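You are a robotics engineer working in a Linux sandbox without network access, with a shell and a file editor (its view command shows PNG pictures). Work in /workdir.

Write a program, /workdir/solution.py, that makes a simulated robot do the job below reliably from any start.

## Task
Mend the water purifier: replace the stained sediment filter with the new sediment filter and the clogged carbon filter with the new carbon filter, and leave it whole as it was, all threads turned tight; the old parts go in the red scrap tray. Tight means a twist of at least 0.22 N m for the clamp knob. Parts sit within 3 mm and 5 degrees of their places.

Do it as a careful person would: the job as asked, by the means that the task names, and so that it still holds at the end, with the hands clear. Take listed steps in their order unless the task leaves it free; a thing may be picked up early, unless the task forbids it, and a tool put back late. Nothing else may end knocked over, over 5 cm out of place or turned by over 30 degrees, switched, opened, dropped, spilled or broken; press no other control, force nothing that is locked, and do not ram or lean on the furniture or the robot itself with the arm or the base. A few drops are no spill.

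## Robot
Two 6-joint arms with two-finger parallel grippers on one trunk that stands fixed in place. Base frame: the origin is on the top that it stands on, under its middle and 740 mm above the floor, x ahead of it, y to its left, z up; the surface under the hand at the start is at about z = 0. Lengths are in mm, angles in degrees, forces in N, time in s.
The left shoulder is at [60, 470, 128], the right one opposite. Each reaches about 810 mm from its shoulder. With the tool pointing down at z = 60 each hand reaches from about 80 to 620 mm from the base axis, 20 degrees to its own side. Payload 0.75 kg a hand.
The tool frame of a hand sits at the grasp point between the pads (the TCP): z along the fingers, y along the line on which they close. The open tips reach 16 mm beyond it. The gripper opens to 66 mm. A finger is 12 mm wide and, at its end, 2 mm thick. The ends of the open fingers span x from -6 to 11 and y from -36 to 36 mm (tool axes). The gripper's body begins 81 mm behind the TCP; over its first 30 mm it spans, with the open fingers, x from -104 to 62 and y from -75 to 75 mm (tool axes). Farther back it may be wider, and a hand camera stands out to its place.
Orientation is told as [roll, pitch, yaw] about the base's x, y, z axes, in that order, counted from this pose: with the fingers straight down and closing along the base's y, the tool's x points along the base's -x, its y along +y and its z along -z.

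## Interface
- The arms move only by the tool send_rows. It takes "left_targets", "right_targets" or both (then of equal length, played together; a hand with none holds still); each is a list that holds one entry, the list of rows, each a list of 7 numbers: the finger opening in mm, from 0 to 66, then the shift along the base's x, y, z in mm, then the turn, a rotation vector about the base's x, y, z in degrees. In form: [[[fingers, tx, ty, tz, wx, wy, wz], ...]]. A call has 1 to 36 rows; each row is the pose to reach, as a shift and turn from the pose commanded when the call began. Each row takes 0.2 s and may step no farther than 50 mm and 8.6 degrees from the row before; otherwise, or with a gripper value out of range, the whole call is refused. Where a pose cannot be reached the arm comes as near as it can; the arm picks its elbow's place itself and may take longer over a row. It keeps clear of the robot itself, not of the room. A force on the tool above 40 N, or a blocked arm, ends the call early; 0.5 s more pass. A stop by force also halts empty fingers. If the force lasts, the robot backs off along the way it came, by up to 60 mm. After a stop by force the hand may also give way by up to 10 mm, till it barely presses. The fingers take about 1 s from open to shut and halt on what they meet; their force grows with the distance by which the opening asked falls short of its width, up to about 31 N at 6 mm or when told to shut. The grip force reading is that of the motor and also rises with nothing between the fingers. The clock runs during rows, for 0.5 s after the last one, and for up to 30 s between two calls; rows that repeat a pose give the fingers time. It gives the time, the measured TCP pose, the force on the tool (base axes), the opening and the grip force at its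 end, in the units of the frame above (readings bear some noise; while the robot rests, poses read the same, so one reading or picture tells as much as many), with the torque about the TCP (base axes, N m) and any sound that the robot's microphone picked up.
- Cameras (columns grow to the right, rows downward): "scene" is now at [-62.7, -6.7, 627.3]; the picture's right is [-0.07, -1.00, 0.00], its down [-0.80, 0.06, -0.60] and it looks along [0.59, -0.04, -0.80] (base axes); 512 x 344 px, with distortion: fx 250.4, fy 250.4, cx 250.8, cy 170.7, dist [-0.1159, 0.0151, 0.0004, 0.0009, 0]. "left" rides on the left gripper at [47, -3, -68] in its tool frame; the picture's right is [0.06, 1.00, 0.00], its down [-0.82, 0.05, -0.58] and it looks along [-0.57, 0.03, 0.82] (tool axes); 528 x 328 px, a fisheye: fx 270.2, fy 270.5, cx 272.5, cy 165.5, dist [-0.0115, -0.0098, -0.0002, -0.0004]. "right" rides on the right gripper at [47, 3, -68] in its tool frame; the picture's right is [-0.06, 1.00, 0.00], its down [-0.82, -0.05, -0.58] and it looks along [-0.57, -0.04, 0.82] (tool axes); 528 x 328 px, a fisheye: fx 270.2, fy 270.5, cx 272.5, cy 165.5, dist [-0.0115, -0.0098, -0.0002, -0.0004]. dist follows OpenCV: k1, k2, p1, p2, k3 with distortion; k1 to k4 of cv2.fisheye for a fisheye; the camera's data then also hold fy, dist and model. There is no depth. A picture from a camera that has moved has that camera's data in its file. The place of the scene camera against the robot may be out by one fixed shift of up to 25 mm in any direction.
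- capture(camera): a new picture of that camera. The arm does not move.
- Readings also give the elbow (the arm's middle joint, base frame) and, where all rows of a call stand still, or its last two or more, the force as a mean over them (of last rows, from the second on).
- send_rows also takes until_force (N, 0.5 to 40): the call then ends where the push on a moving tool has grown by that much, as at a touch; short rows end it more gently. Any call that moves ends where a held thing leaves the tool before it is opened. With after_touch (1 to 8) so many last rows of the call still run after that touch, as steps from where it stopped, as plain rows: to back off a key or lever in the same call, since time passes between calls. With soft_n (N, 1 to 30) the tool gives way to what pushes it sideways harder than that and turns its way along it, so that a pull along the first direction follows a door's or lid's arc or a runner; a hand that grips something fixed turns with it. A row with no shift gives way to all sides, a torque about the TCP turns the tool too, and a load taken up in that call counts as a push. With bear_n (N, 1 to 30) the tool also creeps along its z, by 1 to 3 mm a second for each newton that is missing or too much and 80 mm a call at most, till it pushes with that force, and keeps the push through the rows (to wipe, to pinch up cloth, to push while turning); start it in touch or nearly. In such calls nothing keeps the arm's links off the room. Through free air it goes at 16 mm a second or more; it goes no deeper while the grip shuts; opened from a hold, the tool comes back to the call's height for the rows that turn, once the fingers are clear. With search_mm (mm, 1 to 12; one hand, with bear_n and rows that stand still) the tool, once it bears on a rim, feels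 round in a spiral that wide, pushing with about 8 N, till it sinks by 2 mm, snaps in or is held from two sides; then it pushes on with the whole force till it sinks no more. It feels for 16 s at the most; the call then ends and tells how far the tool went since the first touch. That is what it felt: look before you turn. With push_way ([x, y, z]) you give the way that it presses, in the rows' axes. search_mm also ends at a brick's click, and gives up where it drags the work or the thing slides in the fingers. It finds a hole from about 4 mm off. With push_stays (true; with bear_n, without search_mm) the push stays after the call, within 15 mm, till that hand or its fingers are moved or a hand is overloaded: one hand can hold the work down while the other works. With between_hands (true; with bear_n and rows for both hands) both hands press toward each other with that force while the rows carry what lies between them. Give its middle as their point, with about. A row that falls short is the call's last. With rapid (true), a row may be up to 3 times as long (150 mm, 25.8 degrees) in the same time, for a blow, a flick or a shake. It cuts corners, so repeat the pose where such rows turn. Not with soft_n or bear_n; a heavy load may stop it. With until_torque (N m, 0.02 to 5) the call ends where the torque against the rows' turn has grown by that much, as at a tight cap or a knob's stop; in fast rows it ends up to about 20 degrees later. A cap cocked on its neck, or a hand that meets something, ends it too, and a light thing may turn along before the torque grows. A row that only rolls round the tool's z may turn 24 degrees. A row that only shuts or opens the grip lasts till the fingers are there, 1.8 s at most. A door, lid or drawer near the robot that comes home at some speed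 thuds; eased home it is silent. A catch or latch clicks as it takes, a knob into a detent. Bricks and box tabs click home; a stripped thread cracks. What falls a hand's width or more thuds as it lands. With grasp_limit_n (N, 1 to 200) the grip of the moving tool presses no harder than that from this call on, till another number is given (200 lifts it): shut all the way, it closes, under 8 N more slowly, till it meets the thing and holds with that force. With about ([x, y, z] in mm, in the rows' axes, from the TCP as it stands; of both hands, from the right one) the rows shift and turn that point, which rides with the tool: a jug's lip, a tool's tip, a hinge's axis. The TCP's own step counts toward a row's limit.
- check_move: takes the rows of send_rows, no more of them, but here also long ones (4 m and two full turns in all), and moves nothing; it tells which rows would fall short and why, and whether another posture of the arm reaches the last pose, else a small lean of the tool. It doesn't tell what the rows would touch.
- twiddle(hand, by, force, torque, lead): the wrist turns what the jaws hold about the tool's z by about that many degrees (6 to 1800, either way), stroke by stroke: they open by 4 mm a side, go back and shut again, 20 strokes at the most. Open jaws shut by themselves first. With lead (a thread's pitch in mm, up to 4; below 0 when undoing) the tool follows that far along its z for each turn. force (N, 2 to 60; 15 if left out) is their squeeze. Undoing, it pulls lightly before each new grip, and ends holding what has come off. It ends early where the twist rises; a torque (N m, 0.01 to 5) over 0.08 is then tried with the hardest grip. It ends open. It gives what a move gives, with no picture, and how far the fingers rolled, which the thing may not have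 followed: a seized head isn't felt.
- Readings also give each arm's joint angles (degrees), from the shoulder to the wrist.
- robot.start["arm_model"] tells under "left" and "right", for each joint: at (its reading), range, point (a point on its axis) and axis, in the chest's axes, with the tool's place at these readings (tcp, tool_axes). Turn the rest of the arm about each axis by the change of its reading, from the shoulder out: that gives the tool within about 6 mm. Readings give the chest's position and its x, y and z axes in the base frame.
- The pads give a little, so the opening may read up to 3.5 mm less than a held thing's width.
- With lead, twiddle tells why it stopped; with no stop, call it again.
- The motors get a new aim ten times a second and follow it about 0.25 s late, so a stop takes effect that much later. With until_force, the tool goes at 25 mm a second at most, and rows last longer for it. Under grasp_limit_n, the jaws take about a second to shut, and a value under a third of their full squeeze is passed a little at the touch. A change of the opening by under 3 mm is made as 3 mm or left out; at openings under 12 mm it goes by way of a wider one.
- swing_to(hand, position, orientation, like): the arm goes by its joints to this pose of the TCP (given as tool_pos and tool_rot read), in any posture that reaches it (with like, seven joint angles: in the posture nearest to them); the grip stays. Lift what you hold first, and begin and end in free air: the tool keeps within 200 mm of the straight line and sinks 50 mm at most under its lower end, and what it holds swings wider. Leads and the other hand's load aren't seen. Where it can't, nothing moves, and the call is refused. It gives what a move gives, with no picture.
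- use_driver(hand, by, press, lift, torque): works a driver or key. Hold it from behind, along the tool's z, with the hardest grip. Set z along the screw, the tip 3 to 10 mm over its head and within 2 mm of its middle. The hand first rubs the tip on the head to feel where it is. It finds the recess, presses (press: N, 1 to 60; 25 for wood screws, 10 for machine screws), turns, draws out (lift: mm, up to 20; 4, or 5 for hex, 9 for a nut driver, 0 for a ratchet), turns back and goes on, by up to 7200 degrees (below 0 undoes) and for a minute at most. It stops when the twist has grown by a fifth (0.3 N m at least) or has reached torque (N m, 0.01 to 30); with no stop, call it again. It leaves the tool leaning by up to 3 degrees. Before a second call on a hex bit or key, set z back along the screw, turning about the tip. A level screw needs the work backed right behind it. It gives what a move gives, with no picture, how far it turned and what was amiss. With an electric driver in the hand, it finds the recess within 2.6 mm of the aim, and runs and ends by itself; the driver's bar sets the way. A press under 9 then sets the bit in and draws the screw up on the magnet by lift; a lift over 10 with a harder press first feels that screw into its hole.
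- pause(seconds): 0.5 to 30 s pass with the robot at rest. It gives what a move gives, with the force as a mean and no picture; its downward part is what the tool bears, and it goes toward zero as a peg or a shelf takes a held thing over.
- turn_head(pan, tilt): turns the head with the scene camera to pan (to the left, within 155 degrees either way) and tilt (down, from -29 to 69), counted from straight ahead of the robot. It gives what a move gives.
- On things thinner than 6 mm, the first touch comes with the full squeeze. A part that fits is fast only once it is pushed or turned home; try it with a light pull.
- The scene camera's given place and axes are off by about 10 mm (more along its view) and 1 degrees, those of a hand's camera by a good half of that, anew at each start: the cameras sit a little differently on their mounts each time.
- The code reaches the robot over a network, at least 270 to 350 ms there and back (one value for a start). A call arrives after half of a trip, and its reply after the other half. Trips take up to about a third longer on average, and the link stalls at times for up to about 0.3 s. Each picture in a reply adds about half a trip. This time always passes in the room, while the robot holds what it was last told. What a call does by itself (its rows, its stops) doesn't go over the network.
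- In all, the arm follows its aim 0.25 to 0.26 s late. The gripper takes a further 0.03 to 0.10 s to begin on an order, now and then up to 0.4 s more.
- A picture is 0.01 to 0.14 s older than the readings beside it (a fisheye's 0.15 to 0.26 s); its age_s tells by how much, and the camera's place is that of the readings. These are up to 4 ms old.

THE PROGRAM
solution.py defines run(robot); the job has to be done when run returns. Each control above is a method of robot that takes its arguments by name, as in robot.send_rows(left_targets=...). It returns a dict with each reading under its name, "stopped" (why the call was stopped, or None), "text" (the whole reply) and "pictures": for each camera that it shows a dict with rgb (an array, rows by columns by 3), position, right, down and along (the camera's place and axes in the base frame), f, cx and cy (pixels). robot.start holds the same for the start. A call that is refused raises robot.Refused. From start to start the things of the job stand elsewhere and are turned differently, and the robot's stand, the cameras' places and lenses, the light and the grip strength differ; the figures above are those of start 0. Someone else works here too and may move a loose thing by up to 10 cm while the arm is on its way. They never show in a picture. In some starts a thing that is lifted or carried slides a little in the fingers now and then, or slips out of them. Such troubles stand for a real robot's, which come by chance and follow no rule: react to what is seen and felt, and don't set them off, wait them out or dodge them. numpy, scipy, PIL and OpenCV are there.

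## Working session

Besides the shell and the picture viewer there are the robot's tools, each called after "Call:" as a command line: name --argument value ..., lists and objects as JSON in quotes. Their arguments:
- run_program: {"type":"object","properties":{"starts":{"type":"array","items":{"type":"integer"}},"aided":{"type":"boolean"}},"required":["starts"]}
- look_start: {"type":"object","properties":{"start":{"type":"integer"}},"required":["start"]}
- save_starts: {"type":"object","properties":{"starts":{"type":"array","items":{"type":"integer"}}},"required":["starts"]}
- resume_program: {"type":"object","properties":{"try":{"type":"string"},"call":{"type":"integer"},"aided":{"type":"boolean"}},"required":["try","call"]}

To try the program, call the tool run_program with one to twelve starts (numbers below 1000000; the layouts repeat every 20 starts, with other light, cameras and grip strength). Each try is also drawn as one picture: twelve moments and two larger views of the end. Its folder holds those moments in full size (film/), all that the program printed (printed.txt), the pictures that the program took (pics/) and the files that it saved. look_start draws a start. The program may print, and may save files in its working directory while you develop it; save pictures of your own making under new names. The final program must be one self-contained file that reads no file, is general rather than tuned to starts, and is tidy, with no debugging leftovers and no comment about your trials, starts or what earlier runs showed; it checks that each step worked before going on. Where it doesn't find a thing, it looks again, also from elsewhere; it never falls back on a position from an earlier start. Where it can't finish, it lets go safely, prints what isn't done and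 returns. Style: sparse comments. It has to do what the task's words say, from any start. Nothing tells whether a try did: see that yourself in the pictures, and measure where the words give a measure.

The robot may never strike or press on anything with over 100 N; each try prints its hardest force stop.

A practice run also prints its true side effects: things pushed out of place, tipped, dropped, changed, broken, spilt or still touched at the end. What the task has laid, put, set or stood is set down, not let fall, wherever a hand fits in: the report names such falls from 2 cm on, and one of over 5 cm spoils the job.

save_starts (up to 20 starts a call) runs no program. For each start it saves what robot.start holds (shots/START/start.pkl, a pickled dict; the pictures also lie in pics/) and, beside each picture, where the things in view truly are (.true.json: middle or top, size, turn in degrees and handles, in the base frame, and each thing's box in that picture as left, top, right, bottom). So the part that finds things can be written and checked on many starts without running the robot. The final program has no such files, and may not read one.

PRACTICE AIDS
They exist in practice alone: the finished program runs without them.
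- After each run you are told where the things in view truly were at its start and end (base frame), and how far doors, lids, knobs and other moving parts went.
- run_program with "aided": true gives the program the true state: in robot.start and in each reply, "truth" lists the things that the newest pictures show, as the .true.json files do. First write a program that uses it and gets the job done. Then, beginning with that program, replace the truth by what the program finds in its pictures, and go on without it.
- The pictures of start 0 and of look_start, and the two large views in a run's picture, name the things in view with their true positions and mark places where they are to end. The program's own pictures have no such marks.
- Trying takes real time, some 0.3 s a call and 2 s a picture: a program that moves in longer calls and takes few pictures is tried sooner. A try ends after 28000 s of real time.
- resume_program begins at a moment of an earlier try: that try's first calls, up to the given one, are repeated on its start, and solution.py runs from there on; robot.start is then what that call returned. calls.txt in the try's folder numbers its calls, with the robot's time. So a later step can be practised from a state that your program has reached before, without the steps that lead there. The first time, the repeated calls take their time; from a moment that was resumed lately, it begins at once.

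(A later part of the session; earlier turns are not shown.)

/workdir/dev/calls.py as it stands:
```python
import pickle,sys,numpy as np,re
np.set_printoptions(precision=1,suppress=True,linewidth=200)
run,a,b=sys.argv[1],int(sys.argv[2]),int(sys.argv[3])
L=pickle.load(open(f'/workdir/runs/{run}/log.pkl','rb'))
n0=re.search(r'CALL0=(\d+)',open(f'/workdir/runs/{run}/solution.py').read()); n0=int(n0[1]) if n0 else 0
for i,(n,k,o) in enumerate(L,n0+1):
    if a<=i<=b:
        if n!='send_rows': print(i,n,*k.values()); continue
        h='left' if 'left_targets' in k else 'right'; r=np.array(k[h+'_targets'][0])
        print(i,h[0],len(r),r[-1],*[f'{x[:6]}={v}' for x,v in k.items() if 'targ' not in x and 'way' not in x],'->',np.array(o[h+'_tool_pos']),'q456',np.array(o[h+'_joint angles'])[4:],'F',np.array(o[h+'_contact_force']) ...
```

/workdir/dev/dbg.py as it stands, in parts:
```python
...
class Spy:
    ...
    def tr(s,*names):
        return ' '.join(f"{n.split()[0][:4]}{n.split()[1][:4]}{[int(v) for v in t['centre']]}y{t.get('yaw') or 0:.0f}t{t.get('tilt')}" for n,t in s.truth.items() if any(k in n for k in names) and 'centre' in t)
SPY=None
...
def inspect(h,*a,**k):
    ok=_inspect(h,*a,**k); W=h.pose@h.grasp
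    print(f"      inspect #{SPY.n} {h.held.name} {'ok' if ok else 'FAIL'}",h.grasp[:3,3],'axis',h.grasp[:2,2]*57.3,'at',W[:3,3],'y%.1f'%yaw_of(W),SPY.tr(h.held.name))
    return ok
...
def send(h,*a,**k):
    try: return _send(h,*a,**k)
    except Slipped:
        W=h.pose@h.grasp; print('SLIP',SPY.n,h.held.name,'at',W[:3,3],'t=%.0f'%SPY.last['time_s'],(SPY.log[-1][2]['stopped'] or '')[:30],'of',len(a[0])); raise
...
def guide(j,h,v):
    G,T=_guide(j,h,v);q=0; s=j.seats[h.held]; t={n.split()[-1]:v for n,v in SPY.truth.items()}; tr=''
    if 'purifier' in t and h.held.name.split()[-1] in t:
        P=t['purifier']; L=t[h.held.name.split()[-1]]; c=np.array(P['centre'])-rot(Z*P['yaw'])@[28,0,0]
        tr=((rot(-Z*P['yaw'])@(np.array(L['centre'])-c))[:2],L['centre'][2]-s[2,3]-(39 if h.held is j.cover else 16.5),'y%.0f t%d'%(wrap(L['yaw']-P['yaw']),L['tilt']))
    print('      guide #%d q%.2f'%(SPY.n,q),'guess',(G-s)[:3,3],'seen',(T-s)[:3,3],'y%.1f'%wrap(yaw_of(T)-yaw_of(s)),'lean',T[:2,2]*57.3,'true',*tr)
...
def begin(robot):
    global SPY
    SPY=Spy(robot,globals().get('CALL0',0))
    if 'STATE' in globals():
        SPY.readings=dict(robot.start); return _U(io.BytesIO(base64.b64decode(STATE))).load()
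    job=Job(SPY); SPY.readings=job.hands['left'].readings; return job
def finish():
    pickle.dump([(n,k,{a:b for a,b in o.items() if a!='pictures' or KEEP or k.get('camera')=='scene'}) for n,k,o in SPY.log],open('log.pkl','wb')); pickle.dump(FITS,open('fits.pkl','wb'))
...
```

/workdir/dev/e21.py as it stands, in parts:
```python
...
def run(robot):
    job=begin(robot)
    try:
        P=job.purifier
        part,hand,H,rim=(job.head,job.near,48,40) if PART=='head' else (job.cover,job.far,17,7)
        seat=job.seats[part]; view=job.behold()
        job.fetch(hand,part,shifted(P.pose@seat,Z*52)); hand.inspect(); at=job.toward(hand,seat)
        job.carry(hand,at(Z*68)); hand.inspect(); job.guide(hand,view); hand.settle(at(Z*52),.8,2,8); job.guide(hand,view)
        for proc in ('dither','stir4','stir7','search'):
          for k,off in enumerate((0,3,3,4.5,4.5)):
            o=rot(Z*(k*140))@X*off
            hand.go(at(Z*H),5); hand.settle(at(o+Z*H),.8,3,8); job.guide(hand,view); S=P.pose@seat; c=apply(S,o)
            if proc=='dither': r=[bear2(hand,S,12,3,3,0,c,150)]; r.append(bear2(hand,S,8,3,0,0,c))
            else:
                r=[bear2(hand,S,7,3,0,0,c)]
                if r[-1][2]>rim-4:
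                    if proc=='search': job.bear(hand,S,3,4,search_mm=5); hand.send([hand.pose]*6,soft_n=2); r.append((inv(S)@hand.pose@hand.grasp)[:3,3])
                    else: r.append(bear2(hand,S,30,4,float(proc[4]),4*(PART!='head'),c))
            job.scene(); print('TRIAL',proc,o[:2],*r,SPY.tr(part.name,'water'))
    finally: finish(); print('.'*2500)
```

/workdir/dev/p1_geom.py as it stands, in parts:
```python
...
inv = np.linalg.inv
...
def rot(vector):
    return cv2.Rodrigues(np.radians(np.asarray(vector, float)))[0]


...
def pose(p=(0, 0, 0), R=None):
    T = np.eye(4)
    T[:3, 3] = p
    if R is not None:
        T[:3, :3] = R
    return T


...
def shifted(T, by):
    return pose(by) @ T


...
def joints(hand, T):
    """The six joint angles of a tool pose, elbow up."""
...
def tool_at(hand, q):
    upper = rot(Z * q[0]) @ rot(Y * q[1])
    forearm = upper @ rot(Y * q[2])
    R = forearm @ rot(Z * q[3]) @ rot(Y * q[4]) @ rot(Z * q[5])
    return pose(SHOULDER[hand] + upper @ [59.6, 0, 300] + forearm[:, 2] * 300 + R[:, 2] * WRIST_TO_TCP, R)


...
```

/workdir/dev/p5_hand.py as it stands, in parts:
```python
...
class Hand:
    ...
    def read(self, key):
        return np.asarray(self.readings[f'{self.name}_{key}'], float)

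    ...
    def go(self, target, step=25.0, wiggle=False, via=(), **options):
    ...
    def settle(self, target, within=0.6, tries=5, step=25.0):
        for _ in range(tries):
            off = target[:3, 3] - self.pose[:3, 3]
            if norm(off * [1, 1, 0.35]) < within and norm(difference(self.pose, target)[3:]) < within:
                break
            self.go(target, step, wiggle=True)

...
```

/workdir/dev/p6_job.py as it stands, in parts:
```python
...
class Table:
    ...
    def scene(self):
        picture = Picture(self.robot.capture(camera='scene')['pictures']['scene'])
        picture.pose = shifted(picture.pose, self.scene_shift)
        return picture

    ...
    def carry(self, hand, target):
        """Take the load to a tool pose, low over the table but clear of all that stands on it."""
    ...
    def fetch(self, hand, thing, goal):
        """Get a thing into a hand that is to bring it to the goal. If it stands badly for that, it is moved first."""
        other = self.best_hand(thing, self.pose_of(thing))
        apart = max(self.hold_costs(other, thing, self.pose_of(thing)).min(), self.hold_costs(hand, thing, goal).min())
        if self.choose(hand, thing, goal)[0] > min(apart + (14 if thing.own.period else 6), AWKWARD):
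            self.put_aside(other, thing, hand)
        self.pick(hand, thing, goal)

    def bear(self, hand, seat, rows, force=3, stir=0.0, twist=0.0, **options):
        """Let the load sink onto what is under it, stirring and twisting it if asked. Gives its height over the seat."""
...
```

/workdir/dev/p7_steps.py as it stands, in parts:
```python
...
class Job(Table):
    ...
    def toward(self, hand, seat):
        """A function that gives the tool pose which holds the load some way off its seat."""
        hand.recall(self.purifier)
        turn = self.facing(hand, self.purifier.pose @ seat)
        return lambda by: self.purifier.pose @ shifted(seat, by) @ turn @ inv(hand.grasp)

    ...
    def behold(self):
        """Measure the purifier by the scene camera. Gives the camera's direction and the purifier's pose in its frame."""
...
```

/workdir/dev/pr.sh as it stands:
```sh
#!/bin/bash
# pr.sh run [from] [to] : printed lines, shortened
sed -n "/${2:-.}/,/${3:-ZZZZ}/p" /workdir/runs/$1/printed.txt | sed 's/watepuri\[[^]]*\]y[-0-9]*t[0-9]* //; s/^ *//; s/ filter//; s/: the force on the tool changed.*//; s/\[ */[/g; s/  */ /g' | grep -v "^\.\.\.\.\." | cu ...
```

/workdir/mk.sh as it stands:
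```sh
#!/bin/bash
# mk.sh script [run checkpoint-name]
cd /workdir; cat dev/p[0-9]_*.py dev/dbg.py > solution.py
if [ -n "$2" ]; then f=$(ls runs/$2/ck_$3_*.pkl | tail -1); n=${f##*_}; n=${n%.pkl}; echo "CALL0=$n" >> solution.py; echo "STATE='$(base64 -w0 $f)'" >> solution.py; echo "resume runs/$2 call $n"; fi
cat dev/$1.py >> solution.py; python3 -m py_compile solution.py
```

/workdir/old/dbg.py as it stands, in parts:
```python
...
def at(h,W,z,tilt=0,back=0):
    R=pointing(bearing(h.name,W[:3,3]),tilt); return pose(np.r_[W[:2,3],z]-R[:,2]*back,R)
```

```bash
cd /workdir; sed -i "s/^PART=.*/PART='cover'/; s/else (job.cover,job.far,17,7)/else (job.cover,job.far,16,7)/; s/if r\[-1\]\[2\]>rim-4:/if 1:/; s/for proc in ('dither','stir4','stir7','search')/for proc in ('stir4','stir7','search')/; s/r=\[bear2(hand,S,7,3,0,0,c)\]/r=[bear2(hand,S,10,3,0,0,c)]/; s/if proc=='search': job/if proc=='search' and r[-1][2]<3: pass\n                    elif proc=='search': job/" dev/e21.py; ./mk.sh e21 030_start17 s11
```

```text
resume runs/030_start17 call 377
```

Call:
resume_program --try "runs/030_start17" --call 377 --aided true

```text
start 17: the program crashed; ended at 1277 s after 68 calls; force stops 0; side effects: none; picture: runs/032_start17/film.png
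truly, at the start (base frame, mm): water purifier middle [301.0, -95.0, 83.0], turned -90.0 degrees; new sediment filter middle [331.0, 284.0, 54.0], turned -81.0 degrees; new carbon filter middle [342.0, 213.0, 54.0], turned -81.0 degrees; mineral filter middle [340.0, -29.0, 76.0], turned -90.0 degrees; purifier cover middle [301.0, -67.0, 164.0], turned -90.0 degrees; stained sediment filter middle [264.0, -29.0, 76.0], turned -90.0 degrees; clogged carbon filter middle [263.0, -105.0, 76.0], turned -90.0 degrees; scrap top [348.0, -320.0, 4.0], turned -97.0 degrees; red scrap tray middle [348.0, -320.0, 15.0], turned -97.0 degrees; purifier leaflet middle [554.0, -107.0, 133.0], turned -90.0 degrees; purple spares tray middle [337.0, 248.0, 7.0], turned -81.0 degrees
truly, at the end (base frame, mm): water purifier middle [302.0, -94.0, 83.0], turned -90.0 degrees; new sediment filter middle [264.0, -28.0, 76.0], turned -90.0 degrees; new carbon filter middle [264.0, -104.0, 76.0], turned -104.0 degrees; filter head middle [302.0, -67.0, 135.0], turned -90.0 degrees; purifier cover middle [302.0, -95.0, 167.0], turned -89.0 degrees; stained sediment filter middle [380.0, -294.0, 54.0], turned 157.0 degrees; clogged carbon filter middle [328.0, -343.0, 54.0], turned -154.0 degrees; scrap top [348.0, -320.0, 4.0], turned -97.0 degrees; purifier leaflet middle [554.0, -107.0, 133.0], turned -90.0 degrees; red scrap tray middle [348.0, -320.0, 15.0], turned -97.0 degrees; purple spares tray middle [337.0, 248.0, 7.0], turned -81.0 degrees
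......................................................................................................................................................................................................................................................................................................................................................................................................................................................................................................................................................................................................................................................................................................................................................................................................................................................................................................................................................................................................................................................................................................................................................................................................................................................................................................................................................................................................................................................................................................................................................................................................................................
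Traceback (most recent call last):
  File "solution.py", line 1554, in run
    hand.go(at(Z*H),5); hand.settle(at(o+Z*H),.8,3,8); job.guide(hand,view); S=P.pose@seat; c=apply(S,o)
                        ~~~~~~~~~~~^^^^^^^^^^^^^^^^^^
  File "solution.py", line 738, in settle
    self.go(target, step, wiggle=True)
    ~~~~~~~^^^^^^^^^^^^^^^^^^^^^^^^^^^
  File "solution.py", line 727, in go
    reply = self.send(path[:36], **options)
  File "solution.py", line 1484, in send
    try: return _send(h,*a,**k)
                ~~~~~^^^^^^^^^^
  File "solution.py", line 698, in send
    raise Slipped(f'the {self.held.name} slipped out of the fingers')
<run_path>.Slipped: the cover slipped out of the fingers
```

```bash
cd /workdir; r=$(ls runs | tail -1); echo $r; grep -E "guide|TRIAL|TROUBLE|Error|STOP" runs/$r/printed.txt | sed 's/^ *//; s/\[ */[/g; s/  */ /g; s/q0.00//; s/guess \[[^]]*\]//' | cut -c1-170
```

```text
032_start17
guide #401   seen [4.2 -7.1 61.2] y-0.6 lean [0.2 0.1] true [5. -7.] 63.0 y-1 t1
guide #404   seen [2.1 -0.1 55.1] y-0.2 lean [-0.4 -0.1] true [2. -0.] 56.0 y-1 t1
guide #409   seen [1. 0.5 13.2] y-0.0 lean [0.1 0.2] true [1. -1.] 14.0 y-1 t1
TRIAL stir4 [0. 0.] [1.7 -2.4 7.9] [-0.7 -1.2 8.1] watepuri[301, -94, 83]y-90t0 puricove[298, -65, 173]y-91t0
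guide #417   seen [-1.2 2.6 15.2] y0.6 lean [0. -0.1] true [0. 1.] 16.0 y0 t2
TRIAL stir4 [-2.3 1.9] [2. 0.9 3.9] [2.7 -0.8 -0.6] watepuri[302, -94, 83]y-90t0 puricove[301, -66, 164]y-90t0
guide #425   seen [5.8 -3.4 15.6] y0.5 lean [-0. 0.1] true [6. -5.] 16.0 y0 t2
TRIAL stir4 [0.5 -3. ] [-0.7 -6.9 8.5] [4.1 -4.1 -0.4] watepuri[302, -94, 83]y-90t0 puricove[302, -67, 164]y-90t0
guide #433   seen [2.6 4.4 15.8] y0.8 lean [0.2 0.2] true [3. 2.] 16.0 y0 t1
TRIAL stir4 [2.2 3.9] [2.7 -0.7 0.1] [2. 0.7 -0. ] watepuri[302, -94, 83]y-90t0 puricove[301, -67, 164]y-90t0
guide #440   seen [-0.6 0.6 14.7] y1.1 lean [0.2 -0.2] true [-0. -2.] 15.0 y1 t0
TRIAL stir4 [-4.2 -1.5] [1.4 -2.6 8.3] [-6.3 -0.6 4.9] watepuri[302, -94, 83]y-90t0 puricove[295, -68, 168]y-90t4
STOP 445 stopped in row 5 (left hand): the held thing left the tool; the commanded pose is now the measured one
hand.go(at(Z*H),5); hand.settle(at(o+Z*H),.8,3,8); job.guide(hand,view); S=P.pose@seat; c=apply(S,o)
```

```bash
cd /workdir; python3 dev/calls.py 032_start17 397 445 | sed 's/\["left joints.*//; s/\[ */[/g; s/  */ /g' | cut -c1-170; dev/pr.sh 032_start17 | grep -E "inspect|SLIP|seize"
```

```text
397 l 6 [0. 0. 0. 24. -0. -0. -0.] -> [17.6 235.5 100.3] q456 [-13.5 34.8 26.8] F [-1.5 -0.4 -6.1] T-0.01 w 32.7 
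398 capture left
399 l 23 [0. 278.8 -300.7 178.1 -2.1 -0.9 13.3] -> [291.7 -71.3 271.6] q456 [8.5 73. -12.8] F [-5.6 10.3 -7.2] T-0.03 w 32.7 
400 capture left
401 capture scene
402 l 16 [0. 7.1 4.2 -9.2 -0.2 -0.1 0.6] -> [302.6 -67.6 251.2] q456 [8.8 70.4 -13.3] F [0.5 -1. -3. ] T0.00 w 32.7 
403 l 15 [0. -3.8 0.5 11.2 -1.1 -0.5 -0.4] -> [298.9 -68.7 265.5] q456 [9. 70.5 -13.4] F [2.8 -6.5 -1.2] T0.02 w 32.7 
404 capture scene
405 l 12 [0. 0.2 1.5 -39.1 0.4 0.1 0.2] -> [298.1 -67.2 223.8] q456 [9.5 62.2 -14.4] F [5.4 -10.8 1.1] T0.03 w 32.7 
406 l 14 [0. 1. 0. 2.6 0. -0.4 -0.2] -> [298.1 -65.4 228.5] q456 [9.1 62.6 -14.8] F [0.9 -2. -2.7] T0.03 w 32.7 
407 l 14 [0. 1. -1.8 -2.1 0. 0.3 0.2] -> [301. -65.5 233.5] q456 [9.2 62.7 -14.7] F [-2.1 3.6 -3.5] T-0.02 w 32.7 
408 l 15 [0. -1.9 -1.7 -7.1 0.6 0.5 -0.1] -> [298.2 -68.4 223.4] q456 [9.3 62.4 -14.5] F [2.7 -5.7 1.3] T-0.01 w 32.7 
409 capture scene
410 l 10 [0. -0.5 1. -0. -0. 0. -0. ] bear_n=3 -> [298.6 -68.9 218.1] q456 [9.3 59.9 -14.9] F [2.8 -7.9 5.9] T0.12 w 32.7 
411 l 30 [0. -1.6 2.5 -0. 0. 0. -0. ] bear_n=4 -> [295.6 -65.3 218.2] q456 [10.1 56.3 -15.9] F [-2.9 5. 3.2] T-0.05 w 32.7 
412 capture scene
413 l 4 [0. 1.9 -2. 8. 2.2 1. 0.3] -> [295.6 -65.8 218. ] q456 [9. 62.9 -14.3] F [-4.7 8.7 -0.8] T-0.07 w 32.7 
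414 l 15 [0. 3.9 0.7 8.2 -1.2 -0.6 0.2] -> [299.9 -66.3 216.6] q456 [9.3 62.6 -14.4] F [0.9 -2.6 -1.6] T0.04 w 32.7 
415 l 15 [0. -0.4 1.2 9.6 -1. -0.7 -0.2] -> [300.1 -65.9 219.3] q456 [9.5 62.5 -14.7] F [1.5 -3.3 -1.4] T0.01 w 32.7 
416 l 15 [0. -0.6 0.8 6.9 -0.7 -0.5 0. ] -> [300.2 -65.8 225.1] q456 [9.2 62.2 -14.7] F [2.9 -6.2 -1.5] T0.06 w 32.7 
417 capture scene
418 l 10 [0. -4.9 1. -0. 0. 0. -0. ] bear_n=3 -> [299. -64.3 213.7] q456 [9.4 57.3 -14.8] F [5.3 -10. 3.4] T-0.02 w 32.7 
419 l 30 [0. -4.3 1.2 -0. 0. 0. -0. ] bear_n=4 -> [297.9 -62.7 208.9] q456 [9.6 51.7 -15.4] F [3.4 -6.9 7.3] T0.19 w 32.7 
420 capture scene
421 l 6 [0. -0.1 -4.1 17. 3.4 1.8 -1.5] -> [297.9 -63.5 209.7] q456 [9.3 62. -15.3] F [-0.6 3. -4.7] T0.19 w 32.7 
422 l 16 [0. -3.1 -3.7 16.2 -1.7 -0.5 0. ] -> [287.8 -70.1 219.7] q456 [9.6 63.5 -14.9] F [2.3 -6. 1.2] T0.04 w 32.7 
423 l 15 [0. 7. 2.9 6.2 -1.2 -0.8 1. ] -> [295.6 -66.8 221.3] q456 [9.3 62.6 -14.7] F [1.1 -2.4 -2.5] T-0.04 w 32.7 
424 l 14 [0. -0.8 -0.4 4.6 -0.7 -0.2 -0.2] -> [293.7 -68.8 225.4] q456 [9.5 62.4 -14.8] F [2. -5.5 -2.2] T0.02 w 32.7 
425 capture scene
426 l 10 [0. 4.1 2.6 0. -0. -0. 0. ] bear_n=3 -> [295.5 -68.4 218.2] q456 [10.2 58.8 -16.1] F [3.4 -10. 3.9] T0.07 w 32.7 
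427 l 30 [0. 1.5 3.9 0. -0. -0. 0. ] bear_n=4 -> [299.3 -62.9 209.1] q456 [11.2 52.9 -17.9] F [0.5 -0.8 6.7] T0.12 w 32.7 
428 capture scene
429 l 6 [0. -2. -0.4 16.7 3.2 1.4 -0.5] -> [297.6 -61.1 211.9] q456 [10. 62.1 -16. ] F [-2.5 3.8 -4.8] T0.04 w 32.7 
430 l 16 [0. 3.5 -4.6 13.9 -1.6 -0.8 -0.2] -> [302.5 -65.9 219.6] q456 [10. 63.1 -16.3] F [0.3 -0.7 -1. ] T-0.01 w 32.7 
431 l 15 [0. -1.4 0.2 6.2 -0.8 -0.2 -0.1] -> [300.3 -65.5 220.7] q456 [10.3 62.6 -16.5] F [-1.7 2.2 -5.6] T0.03 w 32.7 
432 l 14 [0. 0.8 -0.2 5.1 -0.5 -0.4 0.1] -> [301.4 -65.4 225.6] q456 [10.3 63. -16.4] F [-1.4 3.9 -6.1] T0.01 w 32.7 
433 capture scene
434 l 10 [0. -1.7 6.6 0. -0. -0. 0. ] bear_n=3 -> [299.4 -61.9 209.8] q456 [10.9 57.4 -17.3] F [4.9 -10.2 3.5] T0.16 w 32.7 
435 l 30 [0. -0.1 4.6 0. -0. -0. 0. ] bear_n=4 -> [297.6 -57.4 209.5] q456 [11.9 53. -18.8] F [-2.6 2. 3. ] T0.13 w 32.7 
436 capture scene
437 l 6 [0. -0.6 -4.8 16.3 3. 1.1 -0.8] -> [297.1 -57.9 210.8] q456 [10.5 62.3 -17.7] F [-3.5 6.7 -4.9] T0.10 w 32.3 
438 l 16 [0. -1.4 -0. 15. -2. -0.6 0.2] -> [297.3 -59.9 215.3] q456 [10.7 62.3 -17.5] F [-1.2 2. -4.5] T0.01 w 32.3 
439 l 15 [0. -1.6 2. 10.5 -1.3 -0.7 0. ] -> [296. -57.5 224.7] q456 [10.4 61.4 -17.4] F [0.7 0.9 -4.1] T-0.02 w 32.3 
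440 capture scene
441 l 10 [0. -5. -1.7 -0. 0. 0. -0. ] bear_n=3 -> [295.7 -59.1 218.1] q456 [10.4 58.1 -17.5] F [5.4 -7.9 3.5] T-0.02 w 32.3 
442 l 30 [0. -5.5 1.5 -0. 0. 0. -0. ] bear_n=4 -> [287.6 -54.7 214.6] q456 [10.8 54.2 -17.8] F [-1.7 7.4 6.6] T-0.25 w 30.7 
443 capture scene
444 l 5 [0. 8.2 -3. 11.4 2.1 1.2 -1.3] -> [291. -56.1 216.7] q456 [10.8 61.9 -18.2] F [-7. 14.8 -1.1] T0.12 w 30.4 
445 l 15 [0. 4.8 -1.6 9.3 -1.4 -0.4 0. ] -> [297.6 -62.5 221.3] q456 [12.1 61.4 -19.4] F [-1.8 2.1 -2.1] T0.06 w 0.0 stopped in row 5 (left hand): the held thing left the
seize #396 t1132 left [22. 232.8 80.1] z [0.4 -30.1 -48.8] q6 29.8 F [1.9 0.4 1.4] Tz 0.00 w 32.7
inspect #398 cover ok [37.9 0.1 70.7] axis [-30.1 0.4] at [22.7 232.1 17.9] y-14.7 puricove[25, 238, 57]y-104t1
inspect #400 cover ok [38.3 0.3 70.4] axis [-30.2 0.2] at [297.3 -71.1 186.2] y-2.5 puricove[294, -71, 227]y-91t1
SLIP 445 cover at [302.6 -62.9 136.2] t=1277 stopped in row 5 (left hand): of 15
```

```bash
cd /workdir; cat > dev/e22.py <<'E'
def dither(hand,targets,sizes):
    out=[]
    for i,(T,a) in enumerate(zip(targets,sizes)):
        q=joints(hand.name,T); out.append(T@inv(tool_at(hand.name,q))@tool_at(hand.name,q+np.array([1,1,-1,1,-1,1])*a*(-1)**i))
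    return out
def run(robot):
    job=begin(robot)
    try:
        P=job.purifier
        part,hand,H,rim=(job.head,job.near,52,40) if PART=='head' else (job.cover,job.far,20,7)
        seat=job.seats[part]; view=job.behold()
        job.fetch(hand,part,shifted(P.pose@seat,Z*52)); hand.inspect(); at=job.toward(hand,seat)
        job.carry(hand,at(Z*68)); hand.inspect(); job.guide(hand,view); hand.settle(at(Z*52),.8,2,8); job.guide(hand,view)
        for amp in (.9,.6,.35):
          for k,off in enumerate((0,0,2.5,2.5,2.5)):
            o=rot(Z*(k*120))@X*off
            hand.go(at(Z*(H+18)),5); hand.inspect(); hand.settle(at(o+Z*H),.8,3,8); job.guide(hand,view); S=P.pose@seat
            zs=np.r_[np.linspace((hand.pose@hand.grasp)[2,3]-S[2,3],rim-7,14),[rim-7]*7]
            hand.send(dither(hand,[at(o+Z*z) for z in zs],np.r_[[amp]*14,np.linspace(amp,0,6),0]))
            r=[(inv(S)@hand.pose@hand.grasp)[:3,3]]
            job.scene(); t=SPY.tr(part.name)
            job.bear(hand,S,5); r.append((inv(S)@hand.pose@hand.grasp)[:3,3])
            job.scene(); print('TRIAL',amp,o[:2],*r,hand.width,t,SPY.tr(part.name,'water'))
    finally: finish(); print('.'*2500)
PART='cover'
E
./mk.sh e22 030_start17 s11
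```

```text
resume runs/030_start17 call 377
```

Call:
resume_program --try "runs/030_start17" --call 377 --aided true

```text
start 17: the program ran to its end; ended at 1502 s after 173 calls; force stops 0; side effects: wp cover is still touched; picture: runs/033_start17/film.png
truly, at the start (base frame, mm): water purifier middle [301.0, -95.0, 83.0], turned -90.0 degrees; new sediment filter middle [331.0, 284.0, 54.0], turned -81.0 degrees; new carbon filter middle [342.0, 213.0, 54.0], turned -81.0 degrees; mineral filter middle [340.0, -29.0, 76.0], turned -90.0 degrees; purifier cover middle [301.0, -67.0, 164.0], turned -90.0 degrees; stained sediment filter middle [264.0, -29.0, 76.0], turned -90.0 degrees; clogged carbon filter middle [263.0, -105.0, 76.0], turned -90.0 degrees; scrap top [348.0, -320.0, 4.0], turned -97.0 degrees; red scrap tray middle [348.0, -320.0, 15.0], turned -97.0 degrees; purifier leaflet middle [554.0, -107.0, 133.0], turned -90.0 degrees; purple spares tray middle [337.0, 248.0, 7.0], turned -81.0 degrees
truly, at the end (base frame, mm): water purifier middle [301.0, -94.0, 83.0], turned -90.0 degrees; new sediment filter middle [264.0, -28.0, 76.0], turned -90.0 degrees; new carbon filter middle [263.0, -104.0, 76.0], turned -104.0 degrees; filter head middle [301.0, -67.0, 135.0], turned -90.0 degrees; purifier cover middle [302.0, -65.0, 173.0], turned -91.0 degrees; stained sediment filter middle [380.0, -294.0, 54.0], turned 157.0 degrees; clogged carbon filter middle [328.0, -343.0, 54.0], turned -154.0 degrees; scrap top [348.0, -320.0, 4.0], turned -97.0 degrees; purifier leaflet middle [554.0, -107.0, 133.0], turned -90.0 degrees; red scrap tray middle [348.0, -320.0, 15.0], turned -97.0 degrees; purple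 spares tray middle [337.0, 248.0, 7.0], turned -81.0 degrees
..................................................................................................................................................................................................................................................................................................................................................................................................................................................................................................................................................................................................................................................................................................................................................................................................................................................................................................................................................................................................................................................................................................................................................................................................................................................................................................................................................................................................................................................................................................................................................................................................................................................................................................................................................................................................................................................................................................................................................................................................................................................................................................................................................................................................................................................................................................................................................................................................................................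.................................................................................................................................................................
```

```bash
cd /workdir; r=$(ls runs | tail -1); echo $r; grep -E "guide|TRIAL|TROUBLE|Error|STOP" runs/$r/printed.txt | sed 's/^ *//; s/\[ */[/g; s/  */ /g; s/q0.00//; s/guess \[[^]]*\]//; s/lean \[[^]]*\]//' | cut -c1-170
```

```text
033_start17
guide #399   seen [5.3 -7.4 62.6] y-0.4  true [6. -7.] 64.0 y-1 t1
guide #402   seen [1. -0.6 53.7] y-0.3  true [1. -1.] 55.0 y0 t1
guide #408   seen [-1.1 0.8 20.4] y0.3  true [0. 0.] 21.0 y0 t1
TRIAL 0.9 [0. 0.] [2.3 -0.5 -0.1] [3. -2.2 -0.7] 32.7 puricove[302, -67, 165]y-90t1 watepuri[301, -94, 83]y-90t0 puricove[302, -68, 164]y-90t0
guide #418   seen [-0.1 1.9 18.8] y0.3  true [1. 1.] 20.0 y0 t1
TRIAL 0.9 [-0. 0.] [2. 0.3 7.3] [2.5 -1.5 0.7] 32.7 puricove[301, -65, 172]y-91t1 watepuri[301, -94, 83]y-90t0 puricove[302, -67, 165]y-90t1
guide #428   seen [-0.6 -4.1 19.9] y0.1  true [-0. -5.] 21.0 y0 t1
TRIAL 0.9 [-1.3 -2.2] [0.9 2.8 5.8] [2.4 -1.3 0.5] 32.7 puricove[300, -64, 170]y-91t3 watepuri[301, -94, 83]y-90t0 puricove[301, -66, 165]y-90t1
guide #438   seen [2. -0.7 23.2] y0.4  true [3. -1.] 23.0 y0 t1
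TRIAL 0.9 [2.5 -0. ] [2.4 -5.3 9.6] [3.2 -7. 6. ] 32.7 puricove[302, -70, 173]y-91t0 watepuri[301, -94, 83]y-90t0 puricove[302, -70, 170]y-91t3
guide #448   seen [-3.6 6.1 21.6] y-0.9  true [-3. 5.] 23.0 y-2 t1
TRIAL 0.9 [-1.2 2.2] [0.7 1.3 2.1] [2.2 -2.2 -0.8] 32.7 puricove[301, -66, 167]y-90t2 watepuri[301, -94, 83]y-90t0 puricove[301, -67, 164]y-90t0
guide #458   seen [0.2 -0.2 20. ] y-0.1  true [1. -1.] 21.0 y-1 t1
TRIAL 0.6 [0. 0.] [0.1 1.8 4.6] [1.2 -0.6 -0.3] 32.7 puricove[300, -65, 170]y-90t3 watepuri[301, -94, 83]y-90t0 puricove[301, -66, 165]y-90t1
guide #468   seen [2.1 -0.6 18.4] y0.1  true [3. -2.] 20.0 y-1 t1
TRIAL 0.6 [-0. 0.] [2. -0.4 1.2] [2.5 -2. -0.5] 32.7 puricove[301, -66, 166]y-90t2 watepuri[301, -94, 83]y-90t0 puricove[301, -66, 164]y-90t0
guide #478   seen [-2.6 -1.7 20.7] y-0.1  true [-2. -3.] 22.0 y-1 t1
TRIAL 0.6 [-1.3 -2.2] [-1.3 -0.9 8.3] [-1.3 -0.9 8.2] 32.7 puricove[298, -66, 173]y-91t0 watepuri[301, -94, 83]y-90t0 puricove[298, -66, 173]y-91t0
guide #488   seen [4.7 0.8 20.6] y0.1  true [5. -0.] 21.0 y-1 t1
TRIAL 0.6 [2.5 -0. ] [0.3 -0.8 7.8] [1.1 -0.6 0. ] 32.7 puricove[300, -66, 173]y-91t1 watepuri[301, -94, 83]y-90t0 puricove[301, -67, 165]y-90t1
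guide #498   seen [0.4 4.5 23.1] y0.3  true [1. 4.] 24.0 y0 t1
TRIAL 0.6 [-1.2 2.2] [0.5 1. 1.5] [1.7 -1. -0.1] 32.7 puricove[301, -66, 166]y-90t2 watepuri[301, -94, 83]y-90t0 puricove[301, -66, 165]y-90t0
guide #506   seen [-0.4 0.1 20.6] y0.1  true [1. -0.] 21.0 y-1 t1
TRIAL 0.35 [0. 0.] [2.4 -2.3 -0.7] [2.6 -2.9 -0.7] 32.7 puricove[302, -67, 164]y-90t0 watepuri[301, -94, 83]y-90t0 puricove[302, -67, 164]y-90t0
guide #516   seen [0.7 0.8 20.9] y0.2  true [1. -0.] 22.0 y-1 t1
TRIAL 0.35 [-0. 0.] [-0. 1.3 8.4] [1.4 0.7 4.7] 32.7 puricove[300, -65, 173]y-91t1 watepuri[301, -94, 83]y-90t0 puricove[301, -66, 169]y-91t2
guide #526   seen [-1.2 -2.9 15.6] y-0.0  true [-0. -4.] 17.0 y-1 t1
TRIAL 0.35 [-1.3 -2.2] [-3.4 1.6 8.3] [-2.5 -0.8 8.4] 32.7 puricove[297, -64, 173]y-91t0 watepuri[301, -94, 83]y-90t0 puricove[297, -65, 173]y-91t1
guide #536   seen [3.3 -0.6 21. ] y0.1  true [4. -1.] 22.0 y-1 t1
TRIAL 0.35 [2.5 -0. ] [0.1 -4.3 8.5] [0.1 -4.9 8.5] 32.7 puricove[300, -69, 173]y-91t0 watepuri[301, -94, 83]y-90t0 puricove[300, -69, 173]y-91t0
guide #546   seen [-1.7 1.5 22.6] y0.2  true [-1. 1.] 23.0 y-1 t1
TRIAL 0.35 [-1.2 2.2] [1.8 -0.5 8.5] [1.9 -0.5 8.6] 32.7 puricove[302, -66, 173]y-91t1 watepuri[301, -94, 83]y-90t0 puricove[302, -65, 173]y-91t1
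```

```bash
cd /workdir; python3 - <<'E'
s=open('dev/e22.py').read()
s=s.replace("for amp in (.9,.6,.35):","for amp,rad,tw,deep in ((.7,3.5,2,9),(.7,5,3,9),(.7,3.5,2,14)):").replace("(0,0,2.5,2.5,2.5)","(0,2.5,2.5,2.5,4,4,4)")
a=s.index("            zs=np.r_"); b=s.index("            r=[(inv")
s=s[:a]+"""            z0=(hand.pose@hand.grasp)[2,3]-S[2,3]; zs=np.r_[np.linspace(z0,rim-deep,12),[rim-deep]*24]; size=np.r_[[0]*6,np.sin(np.linspace(0,np.pi,30))]
            T=[at(o+Z*z+rot(Z*40*i)@X*rad*size[i])@hand.grasp@pose(R=rot(Z*tw*size[i]*np.sin(1.1*i)))@inv(hand.grasp) for i,z in enumerate(zs)]
            hand.send(dither(hand,T,np.r_[[amp]*29,np.linspace(amp,0,6),0]))
"""+s[b:]
s=s.replace("print('TRIAL',amp,","print('TRIAL',amp,rad,tw,deep,")
open('dev/e23.py','w').write(s)
E
./mk.sh e23 030_start17 s11
```

```text
resume runs/030_start17 call 377
```

Call:
resume_program --try "runs/030_start17" --call 377 --aided true

```text
start 17: the program ran to its end; ended at 1709 s after 232 calls; force stops 0; side effects: wp cover is still touched; picture: runs/034_start17/film.png
truly, at the start (base frame, mm): water purifier middle [301.0, -95.0, 83.0], turned -90.0 degrees; new sediment filter middle [331.0, 284.0, 54.0], turned -81.0 degrees; new carbon filter middle [342.0, 213.0, 54.0], turned -81.0 degrees; mineral filter middle [340.0, -29.0, 76.0], turned -90.0 degrees; purifier cover middle [301.0, -67.0, 164.0], turned -90.0 degrees; stained sediment filter middle [264.0, -29.0, 76.0], turned -90.0 degrees; clogged carbon filter middle [263.0, -105.0, 76.0], turned -90.0 degrees; scrap top [348.0, -320.0, 4.0], turned -97.0 degrees; red scrap tray middle [348.0, -320.0, 15.0], turned -97.0 degrees; purifier leaflet middle [554.0, -107.0, 133.0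], turned -90.0 degrees; purple spares tray middle [337.0, 248.0, 7.0], turned -81.0 degrees
truly, at the end (base frame, mm): water purifier middle [301.0, -94.0, 83.0], turned -90.0 degrees; new sediment filter middle [264.0, -28.0, 76.0], turned -90.0 degrees; new carbon filter middle [263.0, -104.0, 76.0], turned -104.0 degrees; purifier cover middle [302.0, -68.0, 164.0], turned -90.0 degrees; stained sediment filter middle [380.0, -294.0, 54.0], turned 157.0 degrees; clogged carbon filter middle [328.0, -343.0, 54.0], turned -154.0 degrees; scrap top [348.0, -320.0, 4.0], turned -97.0 degrees; purifier leaflet middle [554.0, -107.0, 133.0], turned -90.0 degrees; red scrap tray middle [348.0, -320.0, 15.0], turned -97.0 degrees; purple spares tray middle [337.0, 248.0, 7.0], turned -81.0 degrees
..................................................................................................................................................................................................................................................................................................................................................................................................................................................................................................................................................................................................................................................................................................................................................................................................................................................................................................................................................................................................................................................................................................................................................................................................................................................................................................................................................................................................................................................................................................................................................................................................................................................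.................................................................................................................................................................................................................................................................................................................................................................................................................................................................................................................................................................................................................................................................................................................................................................................................................................................................................................................................................
```

```bash
cd /workdir; r=$(ls runs | tail -1); echo $r; grep -E "TRIAL|TROUBLE|Error|STOP" runs/$r/printed.txt | sed 's/^ *//; s/\[ */[/g; s/  */ /g; s/q0.00//; s/puricove//g; s/watepuri//' | cut -c1-170; grep inspect runs/$r/printed.txt | cut -c1-80 | sed -n '1p;8p;15p;$p'
```

```text
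034_start17
TRIAL 0.7 3.5 2 9 [0. 0.] [1.6 -1.1 -0.2] [1.5 -1.5 -0.2] 32.7 [301, -66, 164]y-90t0 [301, -94, 83]y-90t0 [301, -66, 164]y-90t0
TRIAL 0.7 3.5 2 9 [-1.2 2.2] [1.1 1. 4.4] [2.8 -2.2 -0.1] 32.7 [301, -65, 169]y-90t2 [301, -94, 83]y-90t0 [302, -67, 164]y-90t0
TRIAL 0.7 3.5 2 9 [-1.3 -2.2] [0.6 1.6 3. ] [1.1 -0.6 1. ] 32.7 [300, -65, 167]y-90t2 [301, -94, 83]y-90t0 [300, -66, 165]y-90t1
TRIAL 0.7 3.5 2 9 [2.5 -0. ] [0.4 -0.2 6.8] [2. -3.3 0.2] 32.7 [301, -67, 170]y-90t0 [301, -94, 83]y-90t0 [302, -68, 164]y-90t0
TRIAL 0.7 3.5 2 9 [-2. 3.5] [5.3 1.5 8.3] [6. 0.2 8.3] 32.7 [305, -63, 173]y-91t0 [301, -94, 83]y-90t0 [305, -64, 173]y-90t0
TRIAL 0.7 3.5 2 9 [-2. -3.5] [-0.4 4.2 6. ] [0.4 -0.1 2.8] 32.7 [299, -63, 170]y-90t4 [301, -94, 83]y-90t0 [300, -65, 167]y-90t2
TRIAL 0.7 3.5 2 9 [4. -0.] [0.5 -3.8 6.3] [0.9 -5.7 1.3] 32.7 [301, -68, 171]y-90t2 [301, -94, 83]y-90t0 [301, -69, 165]y-90t1
TRIAL 0.7 5 3 9 [0. 0.] [0.8 0.1 1.2] [1. -1.5 0.5] 32.7 [301, -66, 165]y-90t1 [301, -94, 83]y-90t0 [301, -66, 164]y-90t0
TRIAL 0.7 5 3 9 [-1.2 2.2] [0.5 1.5 2.5] [1.6 -1.8 0. ] 32.7 [301, -66, 167]y-91t2 [301, -94, 83]y-90t0 [302, -67, 164]y-91t0
TRIAL 0.7 5 3 9 [-1.3 -2.2] [1. 2.4 3.8] [1.1 -0.5 1.7] 32.7 [301, -65, 168]y-91t3 [301, -94, 83]y-90t0 [301, -66, 166]y-91t2
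TRIAL 0.7 5 3 9 [2.5 -0. ] [0.9 -1.4 -0.1] [1.4 -3.1 -0.1] 32.7 [301, -67, 164]y-90t0 [301, -94, 83]y-90t0 [301, -68, 164]y-90t0
TRIAL 0.7 5 3 9 [-2. 3.5] [1.5 0.1 2.3] [2. -1.5 1.1] 32.7 [301, -66, 166]y-91t2 [301, -94, 83]y-90t0 [302, -66, 165]y-90t1
TRIAL 0.7 5 3 9 [-2. -3.5] [-3.3 -0.1 8.7] [-3.3 -0.3 8.7] 32.7 [296, -65, 173]y-92t0 [301, -94, 83]y-90t0 [296, -65, 173]y-92t0
TRIAL 0.7 5 3 9 [4. -0.] [0.7 -0.6 1. ] [1.7 -2.9 -0. ] 32.7 [301, -67, 165]y-91t0 [301, -94, 83]y-90t0 [302, -68, 164]y-90t0
TRIAL 0.7 3.5 2 14 [0. 0.] [1.3 -0.9 1.7] [1.3 -2.6 0.1] 32.7 [301, -66, 165]y-91t1 [301, -94, 83]y-90t0 [301, -67, 164]y-91t0
TRIAL 0.7 3.5 2 14 [-1.2 2.2] [1.7 -2.2 0.4] [1.8 -3.1 0. ] 32.7 [301, -67, 164]y-91t0 [301, -94, 83]y-90t0 [301, -67, 164]y-91t0
TRIAL 0.7 3.5 2 14 [-1.3 -2.2] [-2.7 -0.6 9.1] [-2.6 -1.4 9.1] 32.7 [297, -65, 173]y-92t0 [301, -94, 83]y-90t0 [297, -65, 173]y-92t0
TRIAL 0.7 3.5 2 14 [2.5 -0. ] [0.9 -1.6 1.1] [2. -3.8 0.1] 32.7 [301, -67, 165]y-91t0 [301, -94, 83]y-90t0 [302, -68, 164]y-91t0
TRIAL 0.7 3.5 2 14 [-2. 3.5] [6.3 -1.3 9.1] [6.3 -1.2 9.1] 32.7 [306, -65, 173]y-92t1 [301, -94, 83]y-90t0 [306, -65, 173]y-92t1
TRIAL 0.7 3.5 2 14 [-2. -3.5] [0.8 -2. 0.5] [0.9 -2.3 0.5] 32.7 [300, -66, 164]y-90t0 [301, -94, 83]y-90t0 [300, -66, 164]y-90t0
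TRIAL 0.7 3.5 2 14 [4. -0.] [2. -3.4 1. ] [2.3 -4. 0.9] 32.7 [302, -68, 164]y-91t0 [301, -94, 83]y-90t0 [302, -68, 164]y-90t0
      inspect #394 cover ok [34.3  0.  72.5] axis [-30.3   0.3] at [ 20.6 232.6 
      inspect #452 cover ok [32.8  2.8 74.2] axis [-30.2  -2. ] at [302.  -63.2 
      inspect #522 cover ok [29.7  6.3 76.5] axis [-26.9  -5.1] at [305.5 -65.2 
      inspect #601 cover ok [35.1  5.9 73.8] axis [-31.8  -4.7] at [301.4 -67.2 
```

```bash
cd /workdir; grep -E "guide|inspect" runs/034_start17/printed.txt | sed 's/\[ */[/g; s/  */ /g' | awk '/inspect/{printf "%s %s %s ", $8,$9,$10} /guide/{print $NF}' | tr '\n' '|'; grep -h "inspect" runs/030_*/printed.txt | sed 's/\[ */[/g; s/  */ /g; s/.*inspect #[0-9]* //; s/ at .*//' | sort | awk '{printf "%s | ", $0}' | sed 's/ filter//g; s/ ok//g; s/axis//g' | cut -c1-4500
```

```text
axis [-30.3 0.3] axis [-30.4 0.1] t0|t1|axis [-30.5 -0.1] t1|axis [-29.6 -0.9] t1|axis [-28.8 -1.5] t1|axis [-27.4 -2.3] t2|axis [-28.5 -2.2] t1|axis [-30.2 -2. t2|axis [-28.3 -3. t1|axis [-30.5 -3.5] t1|axis [-29.8 -4. t1|axis [-28.8 -4.5] t1|axis [-27.4 -4.8] t1|axis [-28. -5.] t1|axis [-26.9 -5.1] t1|axis [-28.4 -5.4] t1|axis [-29.1 -5.4] t1|axis [-27.8 -5.4] t1|axis [-27.9 -5.5] t1|axis [-30.1 -5.5] t1|axis [-31.4 -5.5] t1|axis [-33.2 -4.6] t1|axis [-31.8 -4.7] t1|clamp knob [-0.4 0.2 15. ]  [-1. -0.3] | clamp knob [-0.5 0.1 18.2]  [0.1 0.1] | clamp knob [-0.9 -0.1 14.9]  [-0.9 0.2] | clamp knob [-0.9 0. 14.9]  [-1. -0.1] | clamp knob [-0.9 0.3 17.2]  [-0.3 -0.6] | clamp knob [-1.1 0.3 17.3]  [-0.1 0.1] | clamp knob [-1.5 -0. 17.5]  [-0.4 -0.2] | clamp knob [-1.5 -0.1 17.6]  [-0.3 -0.2] | clamp knob [0.1 0. 16.9]  [-0.3 0.7] | clamp knob [0.1 0.1 14.6]  [-1.5 0.1] | clamp knob [0.3 0.1 17.6]  [-1.2 0.1] | clamp knob [0.4 0. 16.6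]  [-0.5 0.4] | clamp knob [1.9 -0.3 22.4]  [-0.1 0.5] | clamp knob [1.9 0.1 20.4]  [0. -0.3] | clamp knob [2.1 -0. 20.1]  [-0.4 -0. ] | clamp knob [2.4 0.2 20. ]  [-0.8 -0.7] | clamp knob [2.5 -0.3 21.7]  [-0.4 -0.4] | clamp knob [2.5 -0.3 21.9]  [-1. 0.8] | clamp knob [2.8 -0.1 20.5]  [-1.4 -0. ] | clamp knob [3.5 -0.3 20.8]  [-1.6 -0.4] | clamp knob [3.7 -0.3 19.7]  [-2.3 0.8] | clamp knob [4.5 -0.1 18.8]  [-2.8 0.1] | clamp knob [4.6 -0.3 18.5]  [-2.1 1.5] | clamp knob [4.8 -0.5 18.4]  [-2.2 1.7] | clogged carbon [1.9 -0.1 92.5]  [0.8 0.1] | clogged carbon [2.7 0.3 91.2]  [0.8 -0.2] | clogged carbon [6.1 -0.5 89.3]  [-3. 0.3] | clogged carbon [7. 0.2 90.4]  [-3. -0.1] | clogged carbon [7.4 -0.3 90.5]  [-3.6 0.2] | clogged carbon [7.8 -0. 89.9]  [-3.6 -0. ] | cover [12. -0.5 79. ]  [-7.9 0.5] | cover [16.2 0.3 80.6]  [-11.7 -0.3] | cover [16.3 0.1 80.6]  [-11.7 -0.2] | cover [20.8 -0.3 77.6]  [-15.7 0.3] | cover [20.8 -0.4 77.7]  [-15.8 0.2] | cover [21.6 -0.2 77.4]  [-15.8 0.2] | cover [25.1 -0.6 76.5]  [-19.4 0.2] | cover [29.2 -0.5 77. ]  [-23.9 0.3] | cover [29.5 -0.4 76.9]  [-23.9 0.3] | cover [29.7 0.2 76.4]  [-22.9 0.1] | cover [32.3 -0.5 73.3]  [-26.7 0. ] | cover [34.1 0.6 70.9]  [-26.7 -1. ] | cover [36.3 -0.1 72.4]  [-30.6 0.5] | cover [36.8 0.2 72. ]  [-30.5 0.3] | cover [5.9 0.6 79.4]  [-4. -0.4] | cover [7.1 -0.3 78.5]  [-4.2 0.2] | head [0.9 -0.3 37.1]  [0.1 0. ] | head [1.4 -0. 33.7]  [0.1 0.1] | head [1.4 0.1 34.9]  [-0. 0.] | head [1.4 0.2 34.9]  [-0.1 -0. ] | head [1.6 -0.1 35.4]  [0.1 -0.2] | head [1.6 -0.1 35.4]  [0.2 -0.1] | head [1.6 0.1 34.6]  [0.4 -0.2] | head [1.8 -0.1 32.8]  [0.3 -0.1] | head [1.9 -0.1 33.7]  [0.2 -0. ] | head [2. -0.2 36.4]  [0. -0.2] | head [2. 0.2 33. ]  [-0.1 -0. ] | head [2.1 0.2 33. ]  [-0.2 -0.1] | head [2.2 -0.2 36.3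]  [-0.2 -0.2] | head [2.9 -0. 34.3]  [-0. -0.1] | head [3.9 0.5 35.1]  [-4.1 -0.9] | head [4. 0.4 35.1]  [-4.1 -0.8] | head [4.1 0.1 35.1]  [-0.6 -0.4] | head [4.2 0.1 34.9]  [-0.7 -0.5] | new carbon [1.2 -0.1 89.6]  [0.3 0. ] | new carbon [1.3 -0.1 89.5]  [0.3 0. ] | new carbon [1.5 -0.3 89.6]  [0.2 0.2] | new carbon [1.5 0.3 88.8]  [0.3 -0.2] | new carbon [1.7 0. 90.4]  [-0.1 0.1] | new carbon [11.6 0.2 90.2]  [-7.5 -0.1] | new carbon [11.9 0.3 90.1]  [-7.6 -0.2] | new carbon [2.2 -0.4 92. ]  [-0. 0.2] | new carbon [4.7 0.3 92.4]  [-1.1 -0.3] | new carbon [7.6 0.2 90.8]  [-4.1 -0.2] | new carbon [7.7 0.8 89.9]  [-4.1 -0.6] | new carbon [7.8 0.5 90.8]  [-4.2 -0.4] | new carbon [7.8 0.8 89.7]  [-4.2 -0.6] | new carbon [8.3 0.2 90.7]  [-3.9 -0.2] | new carbon [8.3 0.2 90.7]  [-3.9 -0.2] | new sediment [2.6 -0.1 92.9]  [-0.2 0. ] | new sediment [2.6 -0.1 92.9]  [-0.3 0. ] | new sediment [2.6 -0.1 93. ]  [-0.3 0. ] | new sediment [2.6 -0.2 93.1]  [-0.3 0.1] | new sediment [6.1 -0.7 92. ]  [-3.7 0.4] | new sediment [7. 0.1 91.7]  [-4.1 -0. ] | new sediment [7.1 -0.1 92.1]  [-3.6 0.2] | new sediment [7.1 0.4 92.2]  [-3.7 -0.3] | new sediment [7.2 -0. 92. ]  [-3.6 0.1] | new sediment [7.4 -0.4 91. ]  [-4.1 0.3] | new sediment [7.4 -0.7 90.8]  [-4. 0.5] | new sediment [7.9 -1.3 90.4]  [-3.6 0.9] | new sediment [8.3 -0.7 90.4]  [-3.9 0.4] | new sediment [9.1 0.3 91.6]  [-3.9 -0.4] | new sediment [9.3 0.3 91.4]  [-3.9 -0.3] | stained sediment [-8.6 -0.5 89.8]  [8.1 0.2] | stained sediment [-9.4 -0.3 91.7]  [8.5 0.2] | stained sediment [1.8 -0.5 90.5]  [0.6 0.4] | stained sediment [11.9 -0.7 86.9]  [-8.5 0.6] | stained sediment [2.1 0.2 90.4]  [0.8 -0.2] | stained sediment [2.8 -0.5 92.2]  [-0.2 0.4] | stained sediment [4. 0.3 90. ]  [0.5 -0.2] | stained sediment [6.3 0. 89.6]  [-2.9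 -0. ] | 
```

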